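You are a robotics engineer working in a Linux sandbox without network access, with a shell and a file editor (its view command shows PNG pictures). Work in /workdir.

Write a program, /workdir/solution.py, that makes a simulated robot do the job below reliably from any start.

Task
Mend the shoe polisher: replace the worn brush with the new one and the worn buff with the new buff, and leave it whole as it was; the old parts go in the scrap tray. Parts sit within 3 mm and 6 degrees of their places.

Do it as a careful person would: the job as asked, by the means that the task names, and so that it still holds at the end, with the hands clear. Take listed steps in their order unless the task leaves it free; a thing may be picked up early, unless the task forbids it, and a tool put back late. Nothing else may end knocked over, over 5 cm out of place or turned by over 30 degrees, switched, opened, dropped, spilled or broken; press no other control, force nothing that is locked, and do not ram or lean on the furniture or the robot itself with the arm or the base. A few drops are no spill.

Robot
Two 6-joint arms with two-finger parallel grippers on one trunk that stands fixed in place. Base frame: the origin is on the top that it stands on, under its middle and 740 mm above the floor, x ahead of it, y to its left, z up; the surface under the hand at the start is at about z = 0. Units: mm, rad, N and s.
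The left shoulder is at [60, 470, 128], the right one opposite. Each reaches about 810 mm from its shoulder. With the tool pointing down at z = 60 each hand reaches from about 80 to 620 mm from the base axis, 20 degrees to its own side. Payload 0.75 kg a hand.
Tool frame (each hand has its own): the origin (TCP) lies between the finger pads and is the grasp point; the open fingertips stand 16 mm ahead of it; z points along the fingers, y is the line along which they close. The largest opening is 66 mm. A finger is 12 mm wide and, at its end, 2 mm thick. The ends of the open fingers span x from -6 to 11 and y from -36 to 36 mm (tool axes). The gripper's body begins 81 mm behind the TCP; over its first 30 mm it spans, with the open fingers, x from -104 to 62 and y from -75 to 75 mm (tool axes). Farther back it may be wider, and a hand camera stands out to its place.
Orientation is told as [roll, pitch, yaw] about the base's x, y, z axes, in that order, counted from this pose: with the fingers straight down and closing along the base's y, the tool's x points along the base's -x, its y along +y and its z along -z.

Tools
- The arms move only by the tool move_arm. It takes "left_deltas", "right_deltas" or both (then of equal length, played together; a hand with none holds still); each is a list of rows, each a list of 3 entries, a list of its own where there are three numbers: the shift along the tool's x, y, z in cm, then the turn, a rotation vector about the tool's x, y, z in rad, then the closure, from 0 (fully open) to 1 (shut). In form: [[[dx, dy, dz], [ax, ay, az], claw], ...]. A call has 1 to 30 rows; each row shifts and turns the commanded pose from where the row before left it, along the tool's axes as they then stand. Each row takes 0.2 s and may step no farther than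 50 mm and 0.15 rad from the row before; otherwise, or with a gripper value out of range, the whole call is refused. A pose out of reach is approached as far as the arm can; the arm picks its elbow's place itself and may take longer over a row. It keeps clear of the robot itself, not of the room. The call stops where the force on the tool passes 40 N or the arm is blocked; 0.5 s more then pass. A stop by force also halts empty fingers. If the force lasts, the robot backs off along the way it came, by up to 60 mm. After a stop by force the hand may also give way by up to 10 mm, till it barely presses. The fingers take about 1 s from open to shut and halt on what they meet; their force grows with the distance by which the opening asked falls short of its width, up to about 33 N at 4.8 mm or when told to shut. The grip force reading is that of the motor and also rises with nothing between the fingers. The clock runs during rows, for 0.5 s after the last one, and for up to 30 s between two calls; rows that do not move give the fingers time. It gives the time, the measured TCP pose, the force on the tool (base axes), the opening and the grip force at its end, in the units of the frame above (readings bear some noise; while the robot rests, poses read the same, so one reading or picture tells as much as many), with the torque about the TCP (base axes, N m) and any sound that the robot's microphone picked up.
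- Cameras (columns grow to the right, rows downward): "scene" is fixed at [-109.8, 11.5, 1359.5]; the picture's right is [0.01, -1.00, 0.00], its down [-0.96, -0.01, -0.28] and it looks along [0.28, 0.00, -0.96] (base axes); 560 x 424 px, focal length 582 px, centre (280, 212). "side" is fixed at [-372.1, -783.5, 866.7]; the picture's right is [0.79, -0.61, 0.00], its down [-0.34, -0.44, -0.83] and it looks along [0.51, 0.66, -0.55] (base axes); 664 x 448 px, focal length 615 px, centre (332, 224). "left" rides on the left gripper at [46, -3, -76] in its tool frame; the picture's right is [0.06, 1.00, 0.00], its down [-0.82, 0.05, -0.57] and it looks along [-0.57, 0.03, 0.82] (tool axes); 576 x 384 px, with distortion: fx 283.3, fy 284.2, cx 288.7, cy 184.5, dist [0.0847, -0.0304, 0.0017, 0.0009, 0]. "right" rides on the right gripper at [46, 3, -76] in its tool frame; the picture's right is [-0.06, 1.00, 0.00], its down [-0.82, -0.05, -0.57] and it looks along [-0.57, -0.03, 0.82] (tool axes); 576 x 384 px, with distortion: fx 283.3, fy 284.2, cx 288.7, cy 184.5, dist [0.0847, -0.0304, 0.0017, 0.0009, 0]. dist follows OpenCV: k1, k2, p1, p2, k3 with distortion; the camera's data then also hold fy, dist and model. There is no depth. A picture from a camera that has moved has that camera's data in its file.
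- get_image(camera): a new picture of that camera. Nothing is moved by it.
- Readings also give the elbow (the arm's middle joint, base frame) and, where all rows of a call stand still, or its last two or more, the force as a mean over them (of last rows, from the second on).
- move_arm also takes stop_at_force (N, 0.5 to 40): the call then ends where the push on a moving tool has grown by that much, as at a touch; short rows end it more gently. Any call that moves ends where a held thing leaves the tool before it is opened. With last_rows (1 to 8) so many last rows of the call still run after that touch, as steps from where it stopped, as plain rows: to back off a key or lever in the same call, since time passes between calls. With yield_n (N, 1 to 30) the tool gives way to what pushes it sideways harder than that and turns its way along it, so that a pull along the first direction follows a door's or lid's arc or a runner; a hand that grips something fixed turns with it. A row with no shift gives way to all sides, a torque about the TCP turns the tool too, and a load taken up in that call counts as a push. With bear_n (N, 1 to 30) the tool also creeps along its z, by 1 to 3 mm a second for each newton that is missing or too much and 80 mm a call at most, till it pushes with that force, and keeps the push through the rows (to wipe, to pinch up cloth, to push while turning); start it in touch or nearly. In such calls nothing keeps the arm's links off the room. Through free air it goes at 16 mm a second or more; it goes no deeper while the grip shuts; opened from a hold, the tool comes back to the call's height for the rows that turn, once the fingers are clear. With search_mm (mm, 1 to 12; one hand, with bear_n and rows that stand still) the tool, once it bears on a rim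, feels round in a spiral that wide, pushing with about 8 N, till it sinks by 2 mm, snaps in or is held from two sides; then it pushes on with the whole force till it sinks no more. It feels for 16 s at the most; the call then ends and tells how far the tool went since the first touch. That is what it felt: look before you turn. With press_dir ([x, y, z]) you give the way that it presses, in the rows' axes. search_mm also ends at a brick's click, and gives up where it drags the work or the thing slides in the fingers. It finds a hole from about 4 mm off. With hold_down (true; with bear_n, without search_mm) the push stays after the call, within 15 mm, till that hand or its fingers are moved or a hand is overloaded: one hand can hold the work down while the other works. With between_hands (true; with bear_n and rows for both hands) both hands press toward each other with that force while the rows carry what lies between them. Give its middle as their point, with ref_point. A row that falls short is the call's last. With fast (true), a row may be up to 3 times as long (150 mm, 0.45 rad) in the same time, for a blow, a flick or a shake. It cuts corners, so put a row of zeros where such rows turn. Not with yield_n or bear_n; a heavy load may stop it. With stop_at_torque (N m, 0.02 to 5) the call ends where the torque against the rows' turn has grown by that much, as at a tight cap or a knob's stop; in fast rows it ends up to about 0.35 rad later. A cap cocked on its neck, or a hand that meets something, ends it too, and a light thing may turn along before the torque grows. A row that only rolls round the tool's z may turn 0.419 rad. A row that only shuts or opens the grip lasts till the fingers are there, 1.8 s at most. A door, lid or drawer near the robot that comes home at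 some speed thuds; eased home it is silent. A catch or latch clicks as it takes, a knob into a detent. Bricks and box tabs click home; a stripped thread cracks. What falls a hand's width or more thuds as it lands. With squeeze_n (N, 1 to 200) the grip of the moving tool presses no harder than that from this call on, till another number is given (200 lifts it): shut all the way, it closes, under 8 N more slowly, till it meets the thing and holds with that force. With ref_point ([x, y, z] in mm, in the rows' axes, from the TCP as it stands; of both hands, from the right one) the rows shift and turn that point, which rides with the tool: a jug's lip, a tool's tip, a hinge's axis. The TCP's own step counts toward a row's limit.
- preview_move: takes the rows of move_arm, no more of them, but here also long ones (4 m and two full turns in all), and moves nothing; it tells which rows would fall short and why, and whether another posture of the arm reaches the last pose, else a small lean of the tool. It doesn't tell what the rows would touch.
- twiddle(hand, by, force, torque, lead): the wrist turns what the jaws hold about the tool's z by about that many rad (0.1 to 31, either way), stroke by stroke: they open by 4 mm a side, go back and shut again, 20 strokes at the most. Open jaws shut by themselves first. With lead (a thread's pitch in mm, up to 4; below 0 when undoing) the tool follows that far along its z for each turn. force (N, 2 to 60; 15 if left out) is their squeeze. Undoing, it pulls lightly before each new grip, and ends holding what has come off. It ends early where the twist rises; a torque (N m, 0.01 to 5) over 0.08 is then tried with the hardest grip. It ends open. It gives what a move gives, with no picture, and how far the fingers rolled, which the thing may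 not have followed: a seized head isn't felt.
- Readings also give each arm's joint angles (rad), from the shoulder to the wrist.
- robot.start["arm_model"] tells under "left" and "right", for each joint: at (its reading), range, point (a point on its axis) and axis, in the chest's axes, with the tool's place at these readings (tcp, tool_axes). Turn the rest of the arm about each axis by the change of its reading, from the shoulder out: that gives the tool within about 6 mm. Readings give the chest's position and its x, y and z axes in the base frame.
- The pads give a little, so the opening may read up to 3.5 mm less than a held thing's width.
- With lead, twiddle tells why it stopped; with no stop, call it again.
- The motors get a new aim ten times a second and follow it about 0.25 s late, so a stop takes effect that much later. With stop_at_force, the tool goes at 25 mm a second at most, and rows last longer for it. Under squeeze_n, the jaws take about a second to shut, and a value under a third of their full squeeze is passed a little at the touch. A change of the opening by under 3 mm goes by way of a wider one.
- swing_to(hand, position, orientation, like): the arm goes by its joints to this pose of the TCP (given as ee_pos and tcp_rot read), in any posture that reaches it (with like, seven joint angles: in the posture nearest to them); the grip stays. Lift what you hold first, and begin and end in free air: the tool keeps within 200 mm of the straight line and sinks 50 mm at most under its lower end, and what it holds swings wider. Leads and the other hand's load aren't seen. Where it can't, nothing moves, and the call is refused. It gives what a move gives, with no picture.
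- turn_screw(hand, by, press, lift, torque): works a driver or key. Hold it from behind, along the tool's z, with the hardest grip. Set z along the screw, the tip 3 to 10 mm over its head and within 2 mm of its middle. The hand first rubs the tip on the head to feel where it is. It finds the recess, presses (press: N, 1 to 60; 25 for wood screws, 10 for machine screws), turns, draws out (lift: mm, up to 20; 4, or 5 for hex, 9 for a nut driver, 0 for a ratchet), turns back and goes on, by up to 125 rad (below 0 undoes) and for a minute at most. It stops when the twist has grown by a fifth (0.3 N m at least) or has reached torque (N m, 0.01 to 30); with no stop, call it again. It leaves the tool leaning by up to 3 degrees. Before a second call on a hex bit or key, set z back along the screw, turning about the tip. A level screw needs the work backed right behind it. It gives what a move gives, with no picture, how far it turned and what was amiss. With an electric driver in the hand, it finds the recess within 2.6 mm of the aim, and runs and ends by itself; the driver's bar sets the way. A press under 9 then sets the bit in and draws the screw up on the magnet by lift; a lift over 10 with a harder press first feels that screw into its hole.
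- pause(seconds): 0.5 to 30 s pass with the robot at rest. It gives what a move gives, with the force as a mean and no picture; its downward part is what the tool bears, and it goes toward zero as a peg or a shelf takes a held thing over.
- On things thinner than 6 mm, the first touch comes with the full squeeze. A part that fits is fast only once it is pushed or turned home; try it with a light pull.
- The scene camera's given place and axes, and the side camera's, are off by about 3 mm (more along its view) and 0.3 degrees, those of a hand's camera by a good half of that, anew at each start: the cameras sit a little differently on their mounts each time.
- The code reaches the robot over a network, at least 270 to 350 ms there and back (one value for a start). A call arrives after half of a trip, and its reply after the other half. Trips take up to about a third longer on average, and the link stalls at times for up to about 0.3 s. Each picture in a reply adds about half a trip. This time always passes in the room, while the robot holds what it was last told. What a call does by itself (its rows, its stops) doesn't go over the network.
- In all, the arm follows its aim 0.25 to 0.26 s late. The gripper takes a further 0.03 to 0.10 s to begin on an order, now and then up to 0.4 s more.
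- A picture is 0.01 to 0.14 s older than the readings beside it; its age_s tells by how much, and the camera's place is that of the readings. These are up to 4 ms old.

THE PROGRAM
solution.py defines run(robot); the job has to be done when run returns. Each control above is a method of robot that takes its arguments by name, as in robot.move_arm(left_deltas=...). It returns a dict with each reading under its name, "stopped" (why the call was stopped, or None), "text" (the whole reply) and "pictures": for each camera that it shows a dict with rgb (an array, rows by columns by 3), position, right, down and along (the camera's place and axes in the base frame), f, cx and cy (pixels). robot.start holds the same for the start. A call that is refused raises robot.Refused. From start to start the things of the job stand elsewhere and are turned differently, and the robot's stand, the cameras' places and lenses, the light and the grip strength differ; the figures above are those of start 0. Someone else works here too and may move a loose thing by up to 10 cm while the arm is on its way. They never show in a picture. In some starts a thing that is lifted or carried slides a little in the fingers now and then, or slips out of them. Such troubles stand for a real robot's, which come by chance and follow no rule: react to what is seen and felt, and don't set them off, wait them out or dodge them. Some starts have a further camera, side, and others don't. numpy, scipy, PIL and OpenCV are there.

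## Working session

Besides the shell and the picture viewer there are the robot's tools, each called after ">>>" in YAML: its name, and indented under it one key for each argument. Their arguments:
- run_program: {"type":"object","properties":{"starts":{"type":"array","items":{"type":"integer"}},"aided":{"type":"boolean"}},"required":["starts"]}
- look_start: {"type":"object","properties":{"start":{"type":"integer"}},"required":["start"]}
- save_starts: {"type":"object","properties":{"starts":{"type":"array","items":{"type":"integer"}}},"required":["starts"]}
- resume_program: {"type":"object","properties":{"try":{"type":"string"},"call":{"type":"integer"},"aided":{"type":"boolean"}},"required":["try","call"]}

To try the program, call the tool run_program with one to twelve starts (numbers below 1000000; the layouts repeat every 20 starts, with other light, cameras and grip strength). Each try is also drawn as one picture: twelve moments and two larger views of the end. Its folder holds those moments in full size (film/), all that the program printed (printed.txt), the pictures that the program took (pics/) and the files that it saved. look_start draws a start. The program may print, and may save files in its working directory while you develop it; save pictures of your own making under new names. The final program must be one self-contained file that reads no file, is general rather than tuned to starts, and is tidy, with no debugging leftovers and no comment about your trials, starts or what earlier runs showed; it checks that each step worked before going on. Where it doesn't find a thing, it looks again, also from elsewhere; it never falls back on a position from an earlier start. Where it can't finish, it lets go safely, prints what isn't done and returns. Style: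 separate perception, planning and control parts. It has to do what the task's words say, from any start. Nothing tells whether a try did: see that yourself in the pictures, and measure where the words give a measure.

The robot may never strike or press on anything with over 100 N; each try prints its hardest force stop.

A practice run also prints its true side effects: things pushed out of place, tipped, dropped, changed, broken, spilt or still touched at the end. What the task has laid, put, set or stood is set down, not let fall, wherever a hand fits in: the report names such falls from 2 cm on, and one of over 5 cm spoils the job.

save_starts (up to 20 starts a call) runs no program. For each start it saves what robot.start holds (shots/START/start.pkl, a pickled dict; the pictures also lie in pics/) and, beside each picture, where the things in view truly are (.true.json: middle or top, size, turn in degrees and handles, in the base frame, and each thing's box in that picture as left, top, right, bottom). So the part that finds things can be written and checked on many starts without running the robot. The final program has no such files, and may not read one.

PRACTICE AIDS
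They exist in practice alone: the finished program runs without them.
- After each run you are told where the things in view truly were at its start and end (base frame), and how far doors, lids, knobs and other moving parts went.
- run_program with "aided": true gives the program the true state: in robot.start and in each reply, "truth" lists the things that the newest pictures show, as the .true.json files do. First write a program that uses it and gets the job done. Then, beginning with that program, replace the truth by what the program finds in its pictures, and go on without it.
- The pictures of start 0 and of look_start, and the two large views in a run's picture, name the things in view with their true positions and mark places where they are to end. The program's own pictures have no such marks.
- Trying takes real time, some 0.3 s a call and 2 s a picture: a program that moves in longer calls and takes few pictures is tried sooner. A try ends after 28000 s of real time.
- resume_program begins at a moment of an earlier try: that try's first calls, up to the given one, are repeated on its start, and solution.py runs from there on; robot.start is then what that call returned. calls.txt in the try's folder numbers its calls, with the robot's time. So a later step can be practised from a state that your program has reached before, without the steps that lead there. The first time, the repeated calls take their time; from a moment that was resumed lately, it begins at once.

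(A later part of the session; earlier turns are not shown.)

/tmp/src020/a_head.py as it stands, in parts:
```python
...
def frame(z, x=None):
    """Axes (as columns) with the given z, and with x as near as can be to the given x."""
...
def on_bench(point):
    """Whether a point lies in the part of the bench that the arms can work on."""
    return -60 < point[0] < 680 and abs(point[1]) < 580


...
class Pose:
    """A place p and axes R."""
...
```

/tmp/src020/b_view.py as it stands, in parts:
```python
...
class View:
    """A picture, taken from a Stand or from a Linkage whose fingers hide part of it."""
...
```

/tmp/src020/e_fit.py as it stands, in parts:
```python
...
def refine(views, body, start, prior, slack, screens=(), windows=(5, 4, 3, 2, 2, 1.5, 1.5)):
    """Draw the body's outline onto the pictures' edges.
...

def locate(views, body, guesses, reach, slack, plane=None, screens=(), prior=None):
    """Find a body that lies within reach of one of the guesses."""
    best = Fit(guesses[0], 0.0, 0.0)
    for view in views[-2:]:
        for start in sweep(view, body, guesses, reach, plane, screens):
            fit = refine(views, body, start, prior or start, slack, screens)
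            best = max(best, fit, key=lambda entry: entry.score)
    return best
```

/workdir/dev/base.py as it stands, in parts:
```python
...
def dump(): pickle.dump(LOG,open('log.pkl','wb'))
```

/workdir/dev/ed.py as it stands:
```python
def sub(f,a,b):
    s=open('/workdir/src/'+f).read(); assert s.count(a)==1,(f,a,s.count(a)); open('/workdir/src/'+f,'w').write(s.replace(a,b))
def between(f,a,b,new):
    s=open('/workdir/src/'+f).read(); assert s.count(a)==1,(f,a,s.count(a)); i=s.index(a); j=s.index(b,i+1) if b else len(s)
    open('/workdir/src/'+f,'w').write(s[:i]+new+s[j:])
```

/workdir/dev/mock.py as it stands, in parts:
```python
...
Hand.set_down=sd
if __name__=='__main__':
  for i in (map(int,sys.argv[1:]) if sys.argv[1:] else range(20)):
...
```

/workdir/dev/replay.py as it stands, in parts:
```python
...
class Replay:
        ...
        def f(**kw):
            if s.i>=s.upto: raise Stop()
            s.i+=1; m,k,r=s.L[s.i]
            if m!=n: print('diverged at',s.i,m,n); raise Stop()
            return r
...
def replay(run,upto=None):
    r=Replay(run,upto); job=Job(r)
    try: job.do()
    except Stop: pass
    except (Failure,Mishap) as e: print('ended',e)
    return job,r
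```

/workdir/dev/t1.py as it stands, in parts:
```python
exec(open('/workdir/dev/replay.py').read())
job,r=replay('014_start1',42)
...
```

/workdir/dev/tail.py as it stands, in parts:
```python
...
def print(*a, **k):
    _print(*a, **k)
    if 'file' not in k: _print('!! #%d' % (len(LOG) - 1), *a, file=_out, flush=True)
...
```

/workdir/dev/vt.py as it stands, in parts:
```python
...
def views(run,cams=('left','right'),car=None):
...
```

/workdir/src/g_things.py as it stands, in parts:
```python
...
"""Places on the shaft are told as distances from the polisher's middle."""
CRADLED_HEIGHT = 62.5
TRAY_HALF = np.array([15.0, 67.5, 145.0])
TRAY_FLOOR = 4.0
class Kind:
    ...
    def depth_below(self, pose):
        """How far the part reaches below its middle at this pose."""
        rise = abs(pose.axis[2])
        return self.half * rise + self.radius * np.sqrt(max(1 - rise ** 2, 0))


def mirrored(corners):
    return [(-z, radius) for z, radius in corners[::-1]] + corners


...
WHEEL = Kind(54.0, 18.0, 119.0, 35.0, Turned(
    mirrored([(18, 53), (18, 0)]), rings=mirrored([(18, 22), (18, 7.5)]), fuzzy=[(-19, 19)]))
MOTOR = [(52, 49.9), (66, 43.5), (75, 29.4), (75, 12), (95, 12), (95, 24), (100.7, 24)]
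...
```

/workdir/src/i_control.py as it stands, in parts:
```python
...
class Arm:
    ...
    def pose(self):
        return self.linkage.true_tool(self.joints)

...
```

>>> run_program:
  starts: [0,2,3,4,5,6,7,8]
  aided: true

```text
start 0: the program ran to its end; ended at 418 s after 184 calls; force stops 0; side effects: none; picture: runs/023_start0/film.png
truly, at the start (base frame, mm): new brush middle [403.0, 326.0, 63.0], turned 5.0 degrees; shaft spacer middle [235.0, 170.0, 95.0], turned 90.0 degrees; new buff middle [274.0, -289.0, 63.0], turned 31.0 degrees; shaft spacer middle [235.0, -120.0, 95.0], turned -90.0 degrees; end cap middle [235.0, 190.0, 95.0], turned 90.0 degrees; end cap middle [235.0, -140.0, 95.0], turned 90.0 degrees; worn brush middle [235.0, 144.0, 95.0], turned 90.0 degrees; worn buff middle [235.0, -94.0, 95.0], turned -90.0 degrees; scrap tray top [405.0, 25.0, 4.0], turned -90.0 degrees; scrap tray middle [405.0, 25.0, 15.0], turned -90.0 degrees; wheel cradle middle [403.0, 326.0, 13.0], turned -85.0 degrees; wheel cradle middle [274.0, -289.0, 13.0], turned -59.0 degrees; leaflet middle [584.0, 25.0, 133.0], turned -90.0 degrees; shoe nozzle middle [301.0, 535.0, 43.0], turned -90.0 degrees; short air tube middle [410.0, 535.0, 45.0], turned -90.0 degrees
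truly, at the end (base frame, mm): new brush middle [235.0, 144.0, 95.0], turned 0.0 degrees; shaft spacer middle [235.0, 169.0, 95.0], turned 0.0 degrees; new buff middle [274.0, -289.0, 63.0], turned 31.0 degrees; shaft spacer middle [235.0, -120.0, 95.0], turned -90.0 degrees; end cap middle [235.0, 190.0, 95.0], turned -180.0 degrees; end cap middle [235.0, -140.0, 95.0], turned 90.0 degrees; worn brush middle [405.0, 105.0, 22.0], turned 90.0 degrees; worn buff middle [235.0, -94.0, 95.0], turned -90.0 degrees; scrap tray top [405.0, 25.0, 4.0], turned -90.0 degrees; shoe nozzle middle [301.0, 535.0, 43.0], turned -90.0 degrees; short air tube middle [410.0, 535.0, 45.0], turned -90.0 degrees; shoe nozzle middle [301.0, 615.0, 43.0], turned -90.0 degrees; long air tube middle [410.0, 615.0, 70.0], turned -90.0 degrees; timer knob middle [195.0, 535.0, 9.0], turned -90.0 degrees; wheel cradle middle [403.0, 326.0, 13.0], turned -85.0 degrees; wheel cradle middle [274.0, -289.0, 13.0], turned -59.0 degrees
Trying again: the brush cap slipped out of the fingers.
DONE

start 2: the program ran to its end; ended at 405 s after 192 calls; force stops 0; side effects: none; picture: runs/023_start2/film.png
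truly, at the start (base frame, mm): new brush middle [349.0, 215.0, 63.0], turned -23.0 degrees; shaft spacer middle [235.0, 120.0, 95.0], turned 90.0 degrees; new buff middle [355.0, -244.0, 63.0], turned -13.0 degrees; shaft spacer middle [235.0, -170.0, 95.0], turned -90.0 degrees; end cap middle [235.0, 140.0, 95.0], turned 90.0 degrees; end cap middle [235.0, -190.0, 95.0], turned 90.0 degrees; worn brush middle [235.0, 94.0, 95.0], turned 90.0 degrees; worn buff middle [235.0, -144.0, 95.0], turned -90.0 degrees; scrap tray top [405.0, -25.0, 4.0], turned -90.0 degrees; wheel cradle middle [349.0, 215.0, 13.0], turned -113.0 degrees; scrap tray middle [405.0, -25.0, 15.0], turned -90.0 degrees; wheel cradle middle [355.0, -244.0, 13.0], turned -103.0 degrees; leaflet middle [586.0, -39.0, 133.0], turned -90.0 degrees; shoe nozzle middle [301.0, 485.0, 43.0], turned -90.0 degrees
truly, at the end (base frame, mm): new brush middle [349.0, 215.0, 63.0], turned -23.0 degrees; shaft spacer middle [235.0, 120.0, 95.0], turned 90.0 degrees; new buff middle [235.0, -144.0, 95.0], turned 0.0 degrees; shaft spacer middle [235.0, -169.0, 95.0], turned 180.0 degrees; end cap middle [235.0, 140.0, 95.0], turned 90.0 degrees; end cap middle [235.0, -190.0, 95.0], turned 0.0 degrees; worn brush middle [235.0, 94.0, 95.0], turned 90.0 degrees; worn buff middle [406.0, 34.0, 22.0], turned 91.0 degrees; scrap tray top [405.0, -25.0, 4.0], turned -90.0 degrees; shoe nozzle middle [301.0, 485.0, 43.0], turned -90.0 degrees; shoe nozzle middle [301.0, 565.0, 43.0], turned -90.0 degrees; short air tube middle [410.0, 485.0, 45.0], turned -90.0 degrees; long air tube middle [410.0, 565.0, 70.0], turned -90.0 degrees; timer knob middle [195.0, 485.0, 9.0], turned -90.0 degrees; scent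 cartridge middle [195.0, 565.0, 20.0], turned -90.0 degrees; wheel cradle middle [355.0, -244.0, 13.0], turned -103.0 degrees
Trying again: the buff cap slipped out of the fingers.
DONE

start 3: the program ran to its end; ended at 290 s after 118 calls; force stops 0; side effects: none; picture: runs/023_start3/film.png
truly, at the start (base frame, mm): new brush middle [225.0, 252.0, 63.0], turned 40.0 degrees; shaft spacer middle [235.0, 70.0, 95.0], turned 90.0 degrees; new buff middle [315.0, -390.0, 63.0], turned 37.0 degrees; shaft spacer middle [235.0, -220.0, 95.0], turned -90.0 degrees; end cap middle [235.0, 90.0, 95.0], turned 90.0 degrees; end cap middle [235.0, -240.0, 95.0], turned 90.0 degrees; worn brush middle [235.0, 44.0, 95.0], turned 90.0 degrees; worn buff middle [235.0, -194.0, 95.0], turned -90.0 degrees; scrap tray top [405.0, -75.0, 4.0], turned -90.0 degrees; scrap tray middle [405.0, -75.0, 15.0], turned -90.0 degrees; wheel cradle middle [225.0, 252.0, 13.0], turned -50.0 degrees; wheel cradle middle [315.0, -390.0, 13.0], turned -53.0 degrees; leaflet middle [592.0, -72.0, 133.0], turned -91.0 degrees
truly, at the end (base frame, mm): new brush middle [217.0, 261.0, 64.0], turned 29.0 degrees; shaft spacer middle [359.0, 179.0, 7.0], turned 60.0 degrees; new buff middle [315.0, -390.0, 63.0], turned 37.0 degrees; shaft spacer middle [235.0, -220.0, 95.0], turned -90.0 degrees; end cap middle [70.0, 155.0, 12.0], turned 150.0 degrees; end cap middle [235.0, -240.0, 95.0], turned 90.0 degrees; worn brush middle [245.0, 180.0, 30.0], turned 107.0 degrees; worn buff middle [235.0, -194.0, 95.0], turned -90.0 degrees; scrap tray top [405.0, -75.0, 4.0], turned -90.0 degrees; shoe nozzle middle [301.0, 435.0, 43.0], turned -90.0 degrees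; shoe nozzle middle [301.0, 515.0, 43.0], turned -90.0 degrees; short air tube middle [410.0, 435.0, 45.0], turned -90.0 degrees; wheel cradle middle [315.0, -390.0, 13.0], turned -53.0 degrees; scent cartridge middle [195.0, 515.0, 20.0], turned -90.0 degrees; timer knob middle [195.0, 435.0, 9.0], turned -90.0 degrees; wheel cradle middle [217.0, 260.0, 13.0], turned -58.0 degrees
Trying again: the worn brush slipped out of the fingers.
Trying again: no pose was found that the arm can take.
Trying again: no pose was found that the arm can take.
Trying again: no pose was found that the arm can take.
Trying again: no pose was found that the arm can take.
Trying again: no pose was found that the arm can take.
FAILED the worn brush could not be handled

start 4: the program ran to its end; ended at 361 s after 172 calls; force stops 0; side effects: worn wheel right was dropped, not set down; picture: runs/023_start4/film.png
truly, at the start (base frame, mm): new brush middle [397.0, 231.0, 63.0], turned 32.0 degrees; shaft spacer middle [235.0, 170.0, 95.0], turned 90.0 degrees; new buff middle [287.0, -319.0, 63.0], turned 7.0 degrees; shaft spacer middle [235.0, -120.0, 95.0], turned -90.0 degrees; end cap middle [235.0, 190.0, 95.0], turned 90.0 degrees; end cap middle [235.0, -140.0, 95.0], turned 90.0 degrees; worn brush middle [235.0, 144.0, 95.0], turned 90.0 degrees; worn buff middle [235.0, -94.0, 95.0], turned -90.0 degrees; scrap tray top [378.0, -55.0, 4.0], turned -99.0 degrees; scrap tray middle [378.0, -55.0, 15.0], turned -99.0 degrees; wheel cradle middle [397.0, 231.0, 13.0], turned -58.0 degrees; wheel cradle middle [287.0, -319.0, 13.0], turned -83.0 degrees; leaflet middle [586.0, 27.0, 133.0], turned -90.0 degrees
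truly, at the end (base frame, mm): new brush middle [397.0, 231.0, 63.0], turned 32.0 degrees; shaft spacer middle [235.0, 170.0, 95.0], turned 90.0 degrees; new buff middle [287.0, -319.0, 63.0], turned 7.0 degrees; shaft spacer middle [49.0, -253.0, 7.0], turned 2.0 degrees; end cap middle [235.0, 190.0, 95.0], turned 90.0 degrees; end cap middle [123.0, -178.0, 12.0], turned 31.0 degrees; worn brush middle [235.0, 144.0, 95.0], turned 90.0 degrees; worn buff middle [467.0, -150.0, 73.0], turned 21.0 degrees; scrap tray top [379.0, -56.0, 4.0], turned -99.0 degrees; shoe nozzle middle [301.0, 535.0, 43.0], turned -90.0 degrees; short air tube middle [410.0, 535.0, 45.0], turned -90.0 degrees; wheel cradle middle [287.0, -319.0, 13.0], turned -83.0 degrees; shoe nozzle middle [301.0, 615.0, 43.0], turned -90.0 degrees; long air tube middle [410.0, 615.0, 70.0], turned -90.0 degrees; timer knob middle [195.0, 535.0, 9.0], turned -90.0 degrees; scent cartridge middle [195.0, 615.0, 20.0], turned -90.0 degrees
Trying again: the worn buff slipped out of the fingers.
Trying again: the fingers did not get hold of the worn buff.
Trying again: the fingers did not get hold of the worn buff.
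Trying again: the fingers did not get hold of the worn buff.
Trying again: the fingers did not get hold of the worn buff.
Trying again: the fingers did not get hold of the worn buff.
FAILED the worn buff could not be handled

start 5: the program ran to its end; ended at 431 s after 169 calls; force stops 0; side effects: new wheel left on the floor; picture: runs/023_start5/film.png
truly, at the start (base frame, mm): new brush middle [279.0, 282.0, 63.0], turned -38.0 degrees; shaft spacer middle [235.0, 170.0, 95.0], turned 90.0 degrees; new buff middle [286.0, -353.0, 63.0], turned -20.0 degrees; shaft spacer middle [235.0, -120.0, 95.0], turned -90.0 degrees; end cap middle [235.0, 190.0, 95.0], turned 90.0 degrees; end cap middle [235.0, -140.0, 95.0], turned 90.0 degrees; worn brush middle [235.0, 144.0, 95.0], turned 90.0 degrees; worn buff middle [235.0, -94.0, 95.0], turned -90.0 degrees; scrap tray top [405.0, 25.0, 4.0], turned -90.0 degrees; wheel cradle middle [279.0, 282.0, 13.0], turned -128.0 degrees; scrap tray middle [405.0, 25.0, 15.0], turned -90.0 degrees; leaflet middle [584.0, 25.0, 133.0], turned -90.0 degrees; wheel cradle middle [286.0, -353.0, 13.0], turned -110.0 degrees; shoe nozzle middle [301.0, 535.0, 43.0], turned -90.0 degrees; short air tube middle [410.0, 535.0, 45.0], turned -90.0 degrees
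truly, at the end (base frame, mm): new brush middle [-795.0, 1299.0, -684.0], turned 85.0 degrees; shaft spacer middle [48.0, 148.0, 7.0], turned 150.0 degrees; new buff middle [286.0, -353.0, 63.0], turned -20.0 degrees; shaft spacer middle [235.0, -120.0, 95.0], turned -90.0 degrees; end cap middle [96.0, 227.0, 12.0], turned -180.0 degrees; end cap middle [235.0, -140.0, 95.0], turned 90.0 degrees; worn brush middle [406.0, 101.0, 22.0], turned 91.0 degrees; worn buff middle [235.0, -94.0, 95.0], turned -90.0 degrees; scrap tray top [405.0, 25.0, 4.0], turned -90.0 degrees; shoe nozzle middle [301.0, 535.0, 43.0], turned -90.0 degrees; short air tube middle [410.0, 535.0, 45.0], turned -90.0 degrees; wheel cradle middle [286.0, -353.0, 13.0], turned -110.0 degrees; shoe nozzle middle [301.0, 615.0, 43.0], turned -90.0 degrees; long air tube middle [410.0, 615.0, 70.0], turned -90.0 degrees; timer knob middle [195.0, 535.0, 9.0], turned -90.0 degrees; wheel cradle middle [279.0, 282.0, 13.0], turned -128.0 degrees
Trying again: the new brush slipped out of the fingers.
FAILED the new brush is nowhere to be seen

start 6: the program ran to its end; ended at 432 s after 195 calls; force stops 0; side effects: none; picture: runs/023_start6/film.png
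truly, at the start (base frame, mm): new brush middle [360.0, 342.0, 63.0], turned 1.0 degrees; shaft spacer middle [285.0, 120.0, 95.0], turned 90.0 degrees; new buff middle [425.0, -354.0, 63.0], turned 29.0 degrees; shaft spacer middle [285.0, -170.0, 95.0], turned -90.0 degrees; end cap middle [285.0, 140.0, 95.0], turned 90.0 degrees; end cap middle [285.0, -190.0, 95.0], turned 90.0 degrees; worn brush middle [285.0, 94.0, 95.0], turned 90.0 degrees; worn buff middle [285.0, -144.0, 95.0], turned -90.0 degrees; scrap tray top [439.0, -125.0, 4.0], turned -86.0 degrees; scrap tray middle [439.0, -125.0, 15.0], turned -86.0 degrees; wheel cradle middle [360.0, 342.0, 13.0], turned -89.0 degrees; wheel cradle middle [425.0, -354.0, 13.0], turned -61.0 degrees; leaflet middle [637.0, -37.0, 133.0], turned -91.0 degrees
truly, at the end (base frame, mm): new brush middle [360.0, 342.0, 63.0], turned 1.0 degrees; shaft spacer middle [285.0, 120.0, 95.0], turned 90.0 degrees; new buff middle [285.0, -144.0, 95.0], turned -180.0 degrees; shaft spacer middle [285.0, -169.0, 95.0], turned 0.0 degrees; end cap middle [285.0, 140.0, 95.0], turned 90.0 degrees; end cap middle [285.0, -190.0, 95.0], turned -180.0 degrees; worn brush middle [285.0, 94.0, 95.0], turned 90.0 degrees; worn buff middle [434.0, -66.0, 22.0], turned 93.0 degrees; scrap tray top [439.0, -125.0, 4.0], turned -86.0 degrees; shoe nozzle middle [351.0, 485.0, 43.0], turned -90.0 degrees; shoe nozzle middle [351.0, 565.0, 43.0], turned -90.0 degrees; timer knob middle [245.0, 485.0, 9.0], turned -90.0 degrees; short air tube middle [460.0, 485.0, 45.0], turned -90.0 degrees; long air tube middle [460.0, 565.0, 70.0], turned -90.0 degrees; scent cartridge middle [245.0, 565.0, 20.0], turned -90.0 degrees; wheel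 cradle middle [360.0, 342.0, 13.0], turned -89.0 degrees
Trying again: the new buff slipped out of the fingers.
DONE

start 7: the program ran to its end; ended at 468 s after 213 calls; force stops 0; side effects: none; picture: runs/023_start7/film.png
truly, at the start (base frame, mm): new brush middle [316.0, 270.0, 63.0], turned -30.0 degrees; shaft spacer middle [285.0, 170.0, 95.0], turned 90.0 degrees; new buff middle [338.0, -319.0, 63.0], turned 21.0 degrees; shaft spacer middle [285.0, -120.0, 95.0], turned -90.0 degrees; end cap middle [285.0, 190.0, 95.0], turned 90.0 degrees; end cap middle [285.0, -140.0, 95.0], turned 90.0 degrees; worn brush middle [285.0, 144.0, 95.0], turned 90.0 degrees; worn buff middle [285.0, -94.0, 95.0], turned -90.0 degrees; scrap tray top [428.0, -59.0, 4.0], turned 83.0 degrees; scrap tray middle [428.0, -59.0, 15.0], turned 83.0 degrees; wheel cradle middle [316.0, 270.0, 13.0], turned -120.0 degrees; wheel cradle middle [338.0, -319.0, 13.0], turned -69.0 degrees; leaflet middle [634.0, 25.0, 133.0], turned -90.0 degrees
truly, at the end (base frame, mm): new brush middle [285.0, 144.0, 95.0], turned 0.0 degrees; shaft spacer middle [285.0, 169.0, 95.0], turned 180.0 degrees; new buff middle [338.0, -319.0, 63.0], turned 21.0 degrees; shaft spacer middle [285.0, -120.0, 95.0], turned -90.0 degrees; end cap middle [285.0, 190.0, 95.0], turned 175.0 degrees; end cap middle [285.0, -140.0, 95.0], turned 90.0 degrees; worn brush middle [435.0, -2.0, 22.0], turned 83.0 degrees; worn buff middle [285.0, -94.0, 95.0], turned -90.0 degrees; scrap tray top [428.0, -59.0, 4.0], turned 83.0 degrees; shoe nozzle middle [351.0, 535.0, 43.0], turned -90.0 degrees; shoe nozzle middle [351.0, 615.0, 43.0], turned -90.0 degrees; timer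 knob middle [245.0, 535.0, 9.0], turned -90.0 degrees; wheel cradle middle [338.0, -319.0, 13.0], turned -69.0 degrees; short air tube middle [460.0, 535.0, 45.0], turned -90.0 degrees; wheel cradle middle [325.0, 281.0, 13.0], turned -120.0 degrees; long air tube middle [460.0, 615.0, 70.0], turned -90.0 degrees
Trying again: the brush cap slipped out of the fingers.
Trying again: the brush cap is badly held.
DONE

start 8: the program ran to its end; ended at 357 s after 150 calls; force stops 0; side effects: worn wheel left was dropped, not set down; picture: runs/023_start8/film.png
truly, at the start (base frame, mm): new brush middle [280.0, 312.0, 63.0], turned 39.0 degrees; shaft spacer middle [235.0, 170.0, 95.0], turned 90.0 degrees; new buff middle [401.0, -284.0, 63.0], turned -27.0 degrees; shaft spacer middle [235.0, -120.0, 95.0], turned -90.0 degrees; end cap middle [235.0, 190.0, 95.0], turned 90.0 degrees; end cap middle [235.0, -140.0, 95.0], turned 90.0 degrees; worn brush middle [235.0, 144.0, 95.0], turned 90.0 degrees; worn buff middle [235.0, -94.0, 95.0], turned -90.0 degrees; scrap tray top [405.0, 25.0, 4.0], turned -90.0 degrees; wheel cradle middle [280.0, 312.0, 13.0], turned -51.0 degrees; scrap tray middle [405.0, 25.0, 15.0], turned -90.0 degrees; leaflet middle [588.0, 30.0, 133.0], turned -91.0 degrees; wheel cradle middle [401.0, -284.0, 13.0], turned -117.0 degrees; shoe nozzle middle [301.0, 535.0, 43.0], turned -90.0 degrees
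truly, at the end (base frame, mm): new brush middle [281.0, 300.0, 63.0], turned 34.0 degrees; shaft spacer middle [48.0, 150.0, 7.0], turned 151.0 degrees; new buff middle [401.0, -284.0, 63.0], turned -27.0 degrees; shaft spacer middle [235.0, -120.0, 95.0], turned -90.0 degrees; end cap middle [96.0, 227.0, 12.0], turned -179.0 degrees; end cap middle [235.0, -140.0, 95.0], turned 90.0 degrees; worn brush middle [216.0, 241.0, 57.0], turned 110.0 degrees; worn buff middle [235.0, -94.0, 95.0], turned -90.0 degrees; scrap tray top [405.0, 25.0, 4.0], turned -90.0 degrees; shoe nozzle middle [301.0, 535.0, 43.0], turned -90.0 degrees; short air tube middle [410.0, 535.0, 45.0], turned -90.0 degrees; shoe nozzle middle [301.0, 615.0, 43.0], turned -90.0 degrees; long air tube middle [410.0, 615.0, 70.0], turned -90.0 degrees; timer knob middle [195.0, 535.0, 9.0], turned -90.0 degrees; wheel cradle middle [283.0, 301.0, 13.0], turned -61.0 degrees; scent cartridge middle [195.0, 615.0, 20.0], turned -90.0 degrees
Trying again: the worn brush slipped out of the fingers.
Trying again: the fingers did not get hold of the worn brush.
Trying again: the fingers did not get hold of the worn brush.
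Trying again: the fingers did not get hold of the worn brush.
Trying again: the fingers did not get hold of the worn brush.
Trying again: the fingers did not get hold of the worn brush.
FAILED the worn brush could not be handled
```

```bash
cd /workdir && for s in 0 2 7 6 3 4 5 8; do echo == $s; sed -n '/INJECTED/,$p' runs/023_start$s/trace.txt | grep -v -E "lim (15|12|8|30) .*w [0-9.]+ $" | cut -c1-170 | head -$([ $s = 7 -o $s = 6 -o $s = 4 -o $s = 8 ] && echo 22 || echo 11); done
```

```text
== 0
INJECTED P[232.7 210.5  95.9] a[ -1. 100.   0.] w 0.0
   truth end cap [167.0, 340.0, 15.0] yaw -2.0 tilt 90
   truth end cap [235.0, -140.0, 95.0] yaw 90.0 tilt 90
!! #55 Trying again: the brush cap slipped out of the fingers.
#55 park brush cap
#56 seek brush cap
    strays #58 fit 0.65 L146 P[164.4 341.8  13.8] a[  6. 100.  -2.] fit 0.65 L146 P[164.4 341.8  13.8] a[  6. 100.  -2.] fit 0.36 L151 P[165.  342.3  13.9] a[100.  -5.   
    rest #60 fit 0.53 L322 P[164.  343.1  14.7] a[  -2. -100.   -0.] d[ 0.9 -0.4  1.3] 177.7deg
    confirm True P[164.4 341.8  13.8] a[  6. 100.  -2.]
    rest #63 fit 0.85 L235 P[164.9 343.8  14.1] a[  -3. -100.   -0.] d[-0.6 -0.9 -0.7] 0.6deg
    closed #67 brush cap w 27.1 miss [-0.3  0.3 -0.6] q [ 0.9 -0.   2.5  0.   1.2  2.4]
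== 2
INJECTED P[  99.3 -227.    30.5] a[ -3.   0. 100.] w 0.0
   truth end cap [235.0, 140.0, 95.0] yaw 90.0 tilt 90
   truth end cap [106.0, -220.0, 12.0] yaw 9.0 tilt 0
!! #161 Trying again: the buff cap slipped out of the fingers.
#161 mount buff cap
#162 seek buff cap
    strays #164 fit 0.76 L114 P[ 109.2 -221.2   11.8] a[ -0.  -1. 100.] fit 0.51 L120 P[ 109.  -222.5   14. ] a[25. 97. -0.] fit 0.39 L117 P[ 106.9 -220.2   14. ] a[82. 5
    rest #166 fit 0.75 L326 P[ 109.5 -220.7   11. ] a[ -1.  -1. 100.] d[ 0.4  0.5 -0.8] 0.6deg
    confirm True P[ 109.2 -221.2   11.8] a[ -0.  -1. 100.]
    rest #168 fit 0.81 L206 P[ 109.6 -221.5   10.3] a[ -2.  -0. 100.] d[ 0.  -0.8 -0.6] 1.0deg
    closed #173 buff cap w 27.0 miss [-0.2  0.1  0.4] q [ 1.7  0.1  2.3 -0.5  1.1 -0.7]
== 7
INJECTED P[140.7 171.2  30. ] a[ -3.   1. 100.] w 0.0
   truth end cap [158.0, 194.0, 15.0] yaw 77.0 tilt 90
   truth end cap [285.0, -140.0, 95.0] yaw 90.0 tilt 90
!! #170 Trying again: the brush cap slipped out of the fingers.
#170 mount brush cap
#171 seek brush cap
    strays #173 fit 0.73 L115 P[153.6 190.9  13.9] a[ 98. -19.   0.] fit 0.72 L115 P[153.3 190.9  13.8] a[-98.  20.  -0.] fit 0.71 L115 P[153.3 190.9  13.8] a[-98.  20.  
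    rest #175 fit 0.73 L342 P[153.7 191.5  13.7] a[ 97. -22.   0.] d[-0.1 -0.6 -0.1] 2.1deg
    confirm True P[153.6 190.9  13.9] a[ 98. -19.   0.]
    rest #177 fit 0.85 L241 P[155.  191.2  13.6] a[ 97. -23.  -0.] d[-0.2 -0.   1.4] 0.2deg
    closed #181 brush cap w 27.3 miss [-0.3  0.   0.4] q [ 1.6  0.   2.4 -0.8  0.7  2. ]
    hand #185 fit 0.82 L192 P[ 67.6 170.6  38.8] a[-100.   -0.   -0.] d[-0.4 -0.9 -0.4] 0.2deg
    set_down P[ 66.7 170.5  13.4] a[-100.   -0.    0.] gap -0.7 q [ 1.2  0.2  2.2  0.6  1.  -2.3]
!! #189 Trying again: the brush cap is badly held.
#189 mount brush cap
    rest #193 fit 0.85 L233 P[ 69.  170.2  13.3] a[-100.   -1.    1.] d[-0.7 -0.3 -2.3] 0.3deg
    closed #197 brush cap w 27.0 miss [-0.7 -0.2  0. ] q [ 1.9  0.2  2.2 -0.6  1.   2.3]
    hand #201 fit 0.78 L185 P[276.1 214.8 110. ] a[  0. 100.  -0.] d[ 0.  -1.  -0.6] 0.3deg
      #209 l lim None F [-6.8, 11.7, 4.1] w 27.0 ['heard: snap']
    pushed True [-0.6 -0.6  0.2] sag [-0.5 -2.8  1.7  3.2 -8.2 -7.1]
    shaft #212 fit 0.79 L245 P[280.6 185.7  94.8] a[  0. 100.   0.] d[ 0.  -0.3 -0.1] 0.2deg
!! #213 DONE
== 6
INJECTED P[ 425.4 -350.    90.8] a[-49.  87.   0.] w 0.0
   truth new buff [300.0, -252.0, 56.0] yaw 8.0 tilt 90
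!! #115 Trying again: the new buff slipped out of the fingers.
#115 mount new buff
#117 seek new buff
    figure yellow #119 fit 0.83 L6045 P[ 296.9 -252.4   62.5] a[-19.  98.   0.] [ 6.7 -4.4  0. ]
    strays #119 fit 0.78 L118 P[431.6 -63.3  22. ] a[  0.   0. 100.] fit 0.47 L51 P[ 377.7 -264.3   58. ] a[72. 69. -0.] fit 0.46 L49 P[ 380.2 -264.2   54. ] a[74. 67. -0
    figure yellow #121 fit 0.81 L16439 P[ 298.6 -253.4   62.5] a[-14.  99.   0.] [ 1.7 -0.9  0. ]
    confirm True P[ 296.9 -252.4   62.5] a[-19.  98.   0.]
    figure yellow #123 fit 0.77 L6024 P[ 309.2 -247.3   62.5] a[-19.  98.   0.] [10.6  6.   0. ]
    figure yellow #125 fit 0.58 L6747 P[ 296.6 -249.6   62.5] a[-14.  99.   0.] [-12.6  -2.3   0. ]
    figure yellow #127 fit 0.76 L6116 P[ 304.5 -250.6   62.5] a[ -9. 100.   0.] [ 7.9 -0.9  0. ]
    closed #133 new buff w 33.5 miss [ 1.3 -0.6 -0.3] q [ 0.7 -0.   2.   0.   1.2  0.6]
    hand #137 fit 0.59 L132 P[ 290.9 -222.7  104.2] a[   1. -100.    0.] d[-6.5 -7.1 -0. ] 0.1deg
      #142 r lim 12 F [1.9, 0.8, 4.3] w 33.5 ['stopped in row 7 (right hand): FORCE']
      #143 r lim None F [0.4, -0.4, 1.0] w 33.5 ['the right tool went since the first touch: [-0.1, 48.6, 0.1]', 'stopped in row 1 (right hand): it sank and bears again, 
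    pushed True [ 0.3 -0.1  0. ] sag [ 1.   1.5  2.1 -0.3 -5.8  3.5]
    figure yellow #146 fit 0.71 L6317 P[ 282.2 -141.9   95. ] a[  -0. -100.    0.] [-1.1  0.5  0. ]
#147 mount buff spacer
    rest #150 fit 0.86 L427 P[  42.8 -172.7    7. ] a[  1.  -0. 100.] d[-0.6  0.4  0.2] 0.8deg
    closed #157 buff spacer w 41.0 miss [ 0.3  0.2 -0.7] q [ 1.9  0.2  2.2 -0.6  1.  -0.8]
    hand #161 fit 0.67 L406 P[ 278.  -208.   111.5] a[   1. -100.   -0.] d[-0.1 -0.4  0.2] 0.0deg
== 3
INJECTED P[233.4 118.7  92.7] a[ -0. 100.  -0.] w 0.0
   truth worn brush [245.0, 180.0, 30.0] yaw 107.0 tilt 165
!! #86 Trying again: the worn brush slipped out of the fingers.
#86 scrap worn brush
#87 seek worn brush
    strays #89 fit 0.48 L163 P[279.7 211.1  54. ] a[-95.  32.  -1.] fit 0.45 L152 P[281.2 213.6  54. ] a[-95.  30.  -1.] fit 0.42 L93 P[274.2   8.9  54. ] a[-85.  53.   0
    strays #91 fit 0.59 L148 P[257.5 170.6  54. ] a[-90.  43.  -1.] fit 0.58 L148 P[257.5 170.6  54. ] a[-90.  43.  -1.] fit 0.54 L149 P[256.1 169.2  54.1] a[-85.  52.   
    rest #93 fit 0.41 L410 P[257.4 170.5  54.1] a[-92.  40.  -0.] d[ 0.1 -0.1  0. ] 1.9deg
    confirm False P[257.5 170.6  54. ] a[-90.  43.  -1.]
    strays #95 fit 0.38 L108 P[ 152.8 -372.1   54. ] a[100.  -3.  -1.] fit 0.35 L67 P[ 469.6 -251.7   54. ] a[34. 94. -0.] fit 0.27 L90 P[450.3   4.2  22. ] a[ -0.   0. 1
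    strays #97 fit 0.67 L45 P[247.5 170.   18. ] a[  0.  -0. 100.] fit 0.51 L72 P[255.2 276.9  18. ] a[ -0.   0. 100.] fit 0.51 L194 P[216.2 257.5  54.2] a[-53.  85.   3.
== 4
INJECTED P[ 237.  -166.7   94. ] a[  -1. -100.   -0.] w 0.0
   truth worn buff [467.0, -150.0, 73.0] yaw 21.0 tilt 78
!! #94 Trying again: the worn buff slipped out of the fingers.
#94 scrap worn buff
#95 seek worn buff
    strays #97 fit 0.66 L49 P[270.9   3.4  54. ] a[-67.  74.  -0.] fit 0.64 L52 P[278.2  11.6  54. ] a[-83.  56.  -0.] fit 0.60 L49 P[252.7 -28.   18. ] a[ -0.  -0. 100.]
    strays #99 fit 0.39 L133 P[203.9 -13.5  54. ] a[100.   2.   0.] fit 0.36 L138 P[196.   -3.4  54. ] a[98. 21. -0.] fit 0.36 L90 P[216.3  52.8  54. ] a[97. 23.  0.]
    strays #101 fit 0.46 L55 P[ 127.7 -175.6   54. ] a[ -4. 100.   0.] fit 0.46 L55 P[ 127.5 -176.5   54. ] a[ -6. 100.   0.] fit 0.36 L125 P[ 503.1 -113.4   54.1] a[16. 
    strays #103 fit 0.76 L59 P[320.6   2.4  58. ] a[100.  -1.   0.] fit 0.51 L75 P[319.1 -11.8  54. ] a[100.   8.   0.] fit 0.33 L145 P[318.9 -23.9  54. ] a[100.  -5.   0
    rest #105 fit 0.64 L23 P[315.3  12.5  54. ] a[93. 37.  0.] d[ -4.  -10.   -5.4] 22.6deg
    confirm True P[320.6   2.4  58. ] a[100.  -1.   0.]
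!! #117 Trying again: the fingers did not get hold of the worn buff.
#117 scrap worn buff
!! #130 Trying again: the fingers did not get hold of the worn buff.
#130 scrap worn buff
!! #143 Trying again: the fingers did not get hold of the worn buff.
#143 scrap worn buff
!! #156 Trying again: the fingers did not get hold of the worn buff.
#156 scrap worn buff
!! #170 Trying again: the fingers did not get hold of the worn buff.
!! #170 FAILED the worn buff could not be handled
real 402
== 5
INJECTED P[271.5 285.1  92.3] a[63. 78. -0.] w 0.0
   truth new brush [-793.0, 1321.0, -684.0] yaw 85.0 tilt 90
!! #112 Trying again: the new brush slipped out of the fingers.
#112 mount new brush
#114 seek new brush
    strays #116 fit 0.76 L65 P[ 55.6 162.3  54. ] a[55. 84.  0.] fit 0.65 L118 P[406.1  99.   22. ] a[  0.  -0. 100.] fit 0.56 L62 P[ 55.6 162.4  18. ] a[  0.  -0. 100.]
    rest #118 fit 0.29 L319 P[ 55.3 163.3  54. ] a[59. 81. -0.] d[-0.  -0.8  0.7] 2.8deg
    confirm False P[ 55.6 162.3  54. ] a[55. 84.  0.]
    rest #120 fit 0.23 L260 P[ 44.1 162.6  54. ] a[ -4. 100.   0.] d[-11.6   0.3  36. ] 90.1deg
    confirm False P[ 55.6 162.4  18. ] a[  0.  -0. 100.]
    strays #122 fit 0.38 L127 P[201.2  32.4  54.1] a[-93.  37.   0.] fit 0.37 L98 P[-16.5 -89.6  18.1] a[  0.   1. 100.] fit 0.36 L134 P[183.5  55.5  54. ] a[-88.  47.   
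== 8
INJECTED P[232.8 216.5  95. ] a[  0. 100.   0.] w 0.0
   truth worn brush [217.0, 245.0, 56.0] yaw 109.0 tilt 117
!! #92 Trying again: the worn brush slipped out of the fingers.
#92 scrap worn brush
#93 seek worn brush
    strays #95 fit 0.46 L85 P[ 53.8 158.2  54. ] a[56. 83.  0.] fit 0.44 L88 P[276.9 105.9  54. ] a[-94.  33.  -0.] fit 0.35 L109 P[ 59.2 153.9  54. ] a[37. 93. -0.]
    strays #97 fit 0.50 L100 P[71.  23.1 54. ] a[-100.    2.    0.] fit 0.41 L146 P[265.1 236.5  54. ] a[-77.  63.  -0.] fit 0.37 L228 P[219.9 209.2  54.1] a[-10. 100.   
    strays #99 fit 0.33 L45 P[ 493.1 -176.5   54. ] a[29. 96. -0.] fit 0.28 L171 P[158.6  25.3  54. ] a[100.  -3.  -1.] fit 0.27 L198 P[333.8  87.4  58. ] a[100.   7.   0
    strays #101 fit 0.68 L47 P[345.9 340.1  54. ] a[93. 36.  0.] fit 0.63 L47 P[346.3 339.   53.9] a[94. 33.  0.] fit 0.50 L75 P[ 97.2 228.2  54. ] a[-30.  95.  -0.]
    rest #103 fit 0.79 L14 P[318.5 331.3  54. ] a[-94.  33.   0.] d[  0.   -1.6 -28.8] 139.7deg
    confirm True P[345.9 340.1  54. ] a[93. 36.  0.]
!! #112 Trying again: the fingers did not get hold of the worn brush.
#112 scrap worn brush
!! #121 Trying again: the fingers did not get hold of the worn brush.
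#121 scrap worn brush
!! #131 Trying again: the fingers did not get hold of the worn brush.
#131 scrap worn brush
!! #140 Trying again: the fingers did not get hold of the worn brush.
#140 scrap worn brush
!! #149 Trying again: the fingers did not get hold of the worn brush.
!! #149 FAILED the worn brush could not be handled
real 380
```

```bash
cd /workdir && cat dev/vt.py | head -40; cat > dev/t4.py <<'EOF'
import sys,pickle,numpy as np,cv2
from PIL import Image
ims=[]
for run,calls in (('023_start3',(89,91,93,95)),('023_start4',(97,99,101,103)),('023_start8',(95,97,99,101))):
    L=pickle.load(open(f'runs/{run}/log.pkl','rb'))
    ims.append(np.hstack([cv2.resize(L[c][2]['pictures'][L[c][1]['camera']]['rgb'],(432,288),interpolation=cv2.INTER_AREA) for c in calls]))
Image.fromarray(np.vstack(ims)).save('v/a.png')
EOF
python3 dev/t4.py
```

```text
import sys,pickle,glob,os,json,time
sys.path.insert(0,'/workdir/dev')
for f in sorted(glob.glob('/workdir/src/*.py')): exec(compile(open(f).read(),f,'exec'))
np.set_printoptions(precision=2,suppress=True,linewidth=200)
from PIL import Image,ImageDraw
def views(run,cams=('left','right'),car=None):
    L=pickle.load(open(f'/workdir/runs/{run}/log.pkl','rb')); out=[]; last=None; st=L[0][2]
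    car=car or {**{n:Linkage(st,n) for n in('left','right')},**{n:Stand(st['pictures'][n]) for n in('scene','side') if n in st['pictures']}}
    for n,kw,r in L:
        if 'time' in r and 'left_ee_pos' in r: last=r
        if n=='get_image' and kw['camera'] in cams:
            c=kw['camera']; p=r['pictures'][c]
            v=View(p,car[c],np.array(last[c+'_joint angles'])[car[c].moving],last[c+'_grip_width']) if c in('left','right') else View(p,car[c])
            v.reading=last; v.truth=r.get('truth'); v.cam=c; v.tag=r.get('tag',''); out.append(v)
    return out
def draw(view,items=(),crop=None,scale=1,text='',cover=False,gamma=1.0):
    a=255*(view.rgb/255)**gamma
    if cover: a[...,2]+=60*view.covered
    im=Image.fromarray(np.clip(a,0,255).astype('uint8'))
    if crop is None: crop=(0,0,im.width,im.height)
    im=im.crop(crop); im=im.resize((int(im.width*scale),int(im.height*scale)),Image.BICUBIC); d=ImageDraw.Draw(im)
    for k,px in enumerate(items):
        for u,v in px: 
            x,y=(u+.5-crop[0])*scale,(v+.5-crop[1])*scale; d.point((x,y),fill=[(0,255,255),(255,0,255),(255,255,0),(0,0,255)][k%4])
    d.text((2,2),text,fill=(255,255,255)); return im
def sheet(ims,cols,out='/workdir/v/a.png'):
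    W=max(i.width for i in ims);H=max(i.height for i in ims); m=Image.new('RGB',(W*cols,H*((len(ims)+cols-1)//cols)))
    for k,i in enumerate(ims): m.paste(i,((k%cols)*W,(k//cols)*H))
    m.save(out)
```

View /workdir/v/a.png

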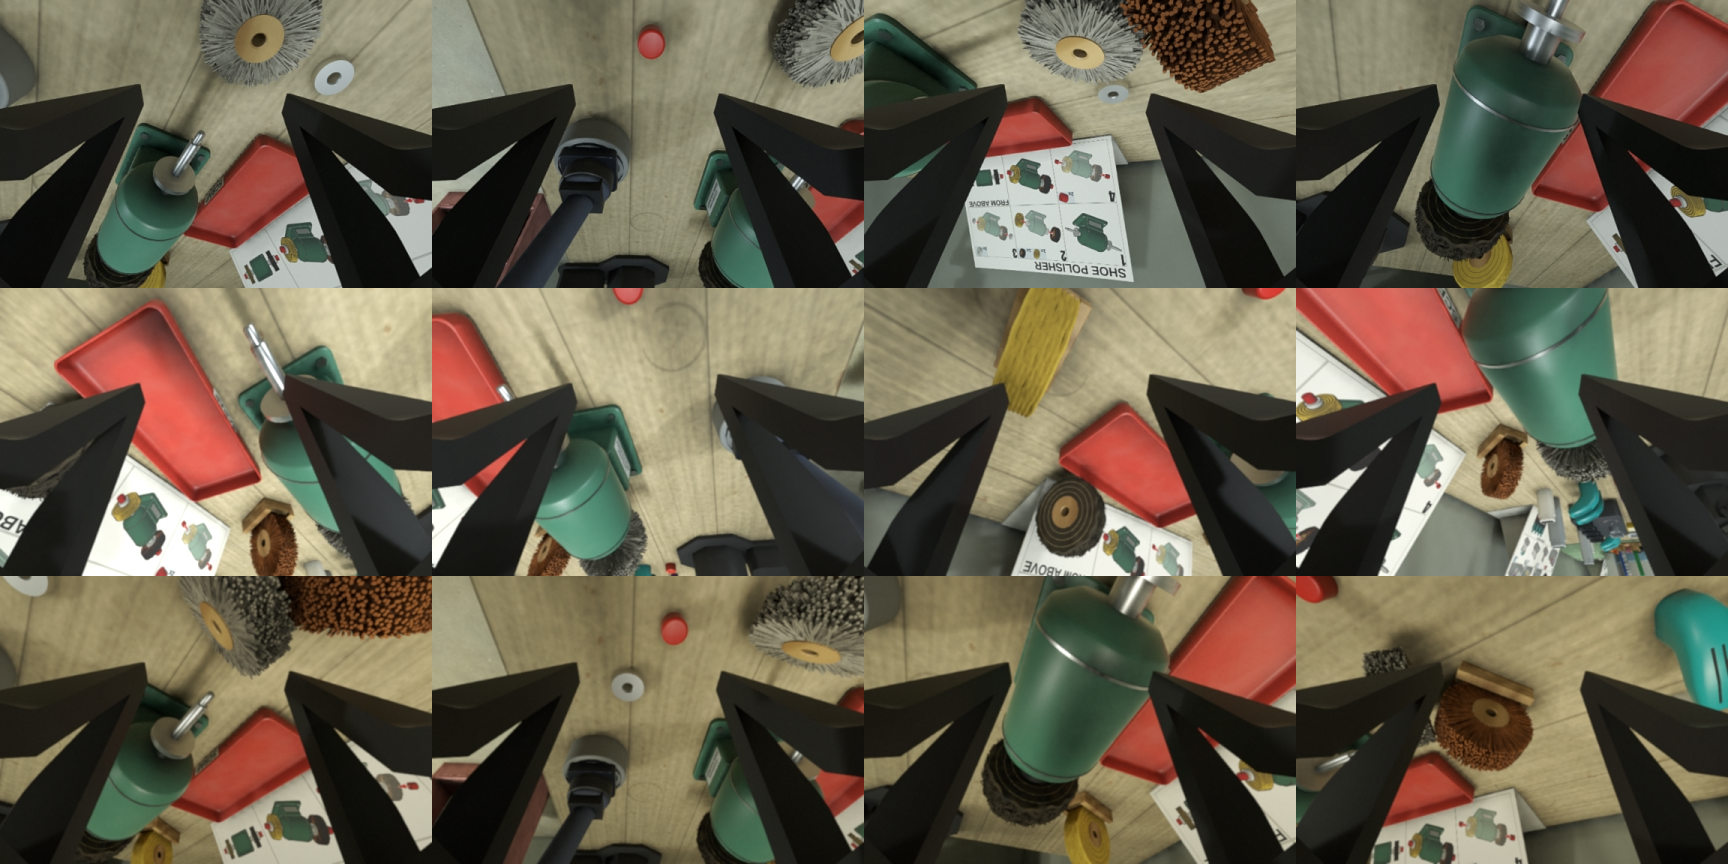

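```bash
cd /workdir && cat > /tmp/e.py <<'EOF'
exec(open('/workdir/dev/ed.py').read())
sub('e_fit.py', '''def locate(views, body, guesses''', '''def disc_poses(view, pixels, radius):
    """The two poses of a disc whose edge shows at these pixels, with z towards the camera."""
    rays = view.rays(pixels)
    cone = np.linalg.svd(np.einsum("ni,nj->nij", rays, rays)[(slice(None), *np.triu_indices(3))])[2][-1]
    upper = np.zeros((3, 3))
    upper[np.triu_indices(3)] = cone
    cone = (upper + upper.T) * -np.sign(np.linalg.det(upper + upper.T))
    (low, middle, high), axes = np.linalg.eigh(cone)
    if middle <= 0:
        return []
    ahead = axes[:, 0] * np.sign(axes[:, 0] @ rays[0])
    across, along = np.sqrt(np.array([high - middle, middle - low]) / (high - low))
    scale = radius / np.sqrt(-low * high)
    return [Pose(view.pose.p + scale * (high * along * ahead + low * across * side), frame(-along * ahead - across * side))
            for side in (axes[:, 2], -axes[:, 2])]


def locate(views, body, guesses''')
s=open('/workdir/src/g_things.py').read()
s+='''

def find_wheels(views, screens):
    """The fits of wheels at any tilt, the best first; the last view must show their wooden hubs."""
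    view, fits, seen = views[-1], [], []
    warmth = np.clip(view.rgb[..., 0] - 0.7 * view.rgb[..., 2], 0, 255) * (view.covered == 0)
    for patch in cv2.MSER_create(3, 100, 15000).detectRegions(cv2.GaussianBlur(warmth, (0, 0), 1).astype(np.uint8))[0]:
        hull = cv2.convexHull(patch)[:, 0]
        if len(hull) < 10:
            continue
        middle, sizes, _ = cv2.fitEllipse(hull)
        shape = np.array([*middle, *sizes])
        oval = abs(cv2.contourArea(hull) / (np.pi / 4 * sizes[0] * sizes[1] + 1) - 1) < 0.06
        if not oval or len(patch) < 0.75 * cv2.contourArea(hull) or any(np.abs(shape - other).max() < 3 for other in seen):
            continue
        seen.append(shape)
        for hub in disc_poses(view, hull, HUB_RADIUS):
            start = hub.along(-WHEEL.half)
            if on_bench(start.p) and -25 < start.p[2] - WHEEL.depth_below(start) < 70:
                fits.append(refine(views, WHEEL.body, start, start, [15, 15, 15, 0.15, 0.15, 0.01], screens))
    return sorted((fit for fit in fits if fit.length > 60 * len(views)), key=lambda fit: -fit.score)
'''
s=s.replace('CRADLED_HEIGHT = 62.5\n','CRADLED_HEIGHT, HUB_RADIUS = 62.5, 22.0\n').replace('mirrored([(18, 22), (18, 7.5)])','mirrored([(18, HUB_RADIUS), (18, 7.5)])')
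open('/workdir/src/g_things.py','w').write(s)
EOF
python3 /tmp/e.py; cat > dev/t5.py <<'EOF'
exec(open('/workdir/dev/replay.py').read())
def calibrated(run,calls):
    job,r=replay(run,44); L=r.L; out=[]
    for c in calls:
        n,kw,rep=L[c]
        if n!='get_image' or kw['camera'] not in('left','right'): continue
        last=next(x[2] for x in L[c::-1] if 'left_ee_pos' in x[2]); s=kw['camera']; link=job.hands[s=='right'].arm.linkage
        v=View(rep['pictures'][s],link,np.array(last[s+'_joint angles'])[link.moving],last[s+'_grip_width']); v.call=c; out.append(v)
    return job,out
if __name__=='__main__':
    D={}
    for run,calls in (('023_start3',range(88,104)),('023_start4',range(96,106)),('023_start8',range(94,104)),('023_start6',range(118,123)),('023_start5',range(115,135))):
        D[run]=calibrated(run,calls)[1]
    pickle.dump(D,open('/tmp/hubviews.pkl','wb'))
EOF
python3 dev/t5.py; cat > dev/t6.py <<'EOF'
exec(open('/workdir/dev/vt.py').read())
D=pickle.load(open('/tmp/hubviews.pkl','rb'))
for run,V in D.items():
    print(run)
    for v in V:
        t=time.time(); F=find_wheels([v],())
        print(' ',v.call,'%.1fs'%(time.time()-t),len(F),' | '.join('%.2f L%d %s %s'%(f.score,f.length,f.pose.p.round(),(f.pose.axis*100).round()) for f in F[:4] if f.score>0.4))
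EOF
python3 dev/t6.py
```

```text
diverged at 42 move_arm get_image
023_start3
  89 0.1s 4 0.71 L272 [243. 181.  30.] [ 14. -21.  97.] | 0.70 L272 [243. 181.  31.] [ 14. -21.  97.] | 0.65 L272 [255. 170.  35.] [-61.  44.  66.] | 0.64 L272 [255. 170.  35.] [-60.  44.  67.]
  91 0.0s 0 
  93 0.1s 4 0.73 L227 [244. 180.  30.] [ 13. -21.  97.] | 0.72 L227 [244. 180.  31.] [ 14. -21.  97.] | 0.68 L227 [260. 168.  49.] [-84.  53. -15.] | 0.68 L227 [260. 168.  49.] [-84.  53. -15.]
  95 0.0s 0 
  97 0.0s 2 0.52 L149 [245. 176.  26.] [ 13. -21.  97.] | 0.49 L148 [255. 158.  46.] [-44.  87. -23.]
  99 0.0s 0 
  101 0.0s 0 
  103 0.0s 0 
023_start4
  97 0.0s 0 
  99 0.0s 0 
  101 0.1s 4 0.75 L164 [ 469. -150.   76.] [-43. -87.  23.] | 0.73 L163 [ 472. -149.   74.] [-44. -86.  24.] | 0.70 L164 [ 475. -166.   69.] [-79.   7.  61.] | 0.70 L163 [ 478. -164.   68.] [-79.   5.  61.]
  103 0.0s 0 
  105 0.0s 0 
023_start8
  95 0.1s 4 0.65 L213 [216. 244.  53.] [-36. -81.  47.] | 0.65 L214 [216. 244.  54.] [-36. -81.  47.] | 0.58 L214 [205. 213.  60.] [27. 96. 10.] | 0.58 L214 [205. 213.  59.] [27. 96. 11.]
  97 0.1s 4 0.60 L233 [218. 243.  54.] [-36. -81.  47.] | 0.52 L240 [214. 245.  58.] [-38. -80.  47.] | 0.52 L240 [209. 214.  64.] [ -5. 100.   7.] | 0.51 L235 [212. 212.  62.] [ -6. 100.   4.]
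  99 0.0s 0 
  101 0.0s 0 
  103 0.0s 0 
023_start6
  119 0.0s 3 0.77 L118 [430. -65.  23.] [  1.   1. 100.] | 0.77 L118 [441. -53.  47.] [-62. -70. -36.] | 0.72 L114 [443. -51.  11.] [ -2.  -3. 100.]
  121 0.0s 2 0.68 L247 [ 298. -250.   56.] [ 15. -99.   2.] | 0.62 L247 [ 300. -266.   39.] [  2.   1. 100.]
023_start5
  116 0.0s 3 0.66 L117 [419.  87.  45.] [-68.  64. -37.] | 0.66 L118 [407.  98.  21.] [  1.  -1. 100.] | 0.58 L112 [425.  82.   5.] [ -3.   3. 100.]
  118 0.0s 0 
  120 0.0s 0 
  122 0.0s 0 
  124 0.0s 0 
  126 0.0s 0 
  128 0.1s 4 0.68 L152 [406.  98.  21.] [ -0.  -0. 100.] | 0.68 L151 [407.  95.  19.] [ -0.   1. 100.] | 0.65 L152 [410.  83.  44.] [-27.  89. -36.] | 0.64 L151 [412.  79.  41.] [-28.  90. -34.]
  130 0.0s 0 
  132 0.0s 0 
  134 0.0s 0 
```

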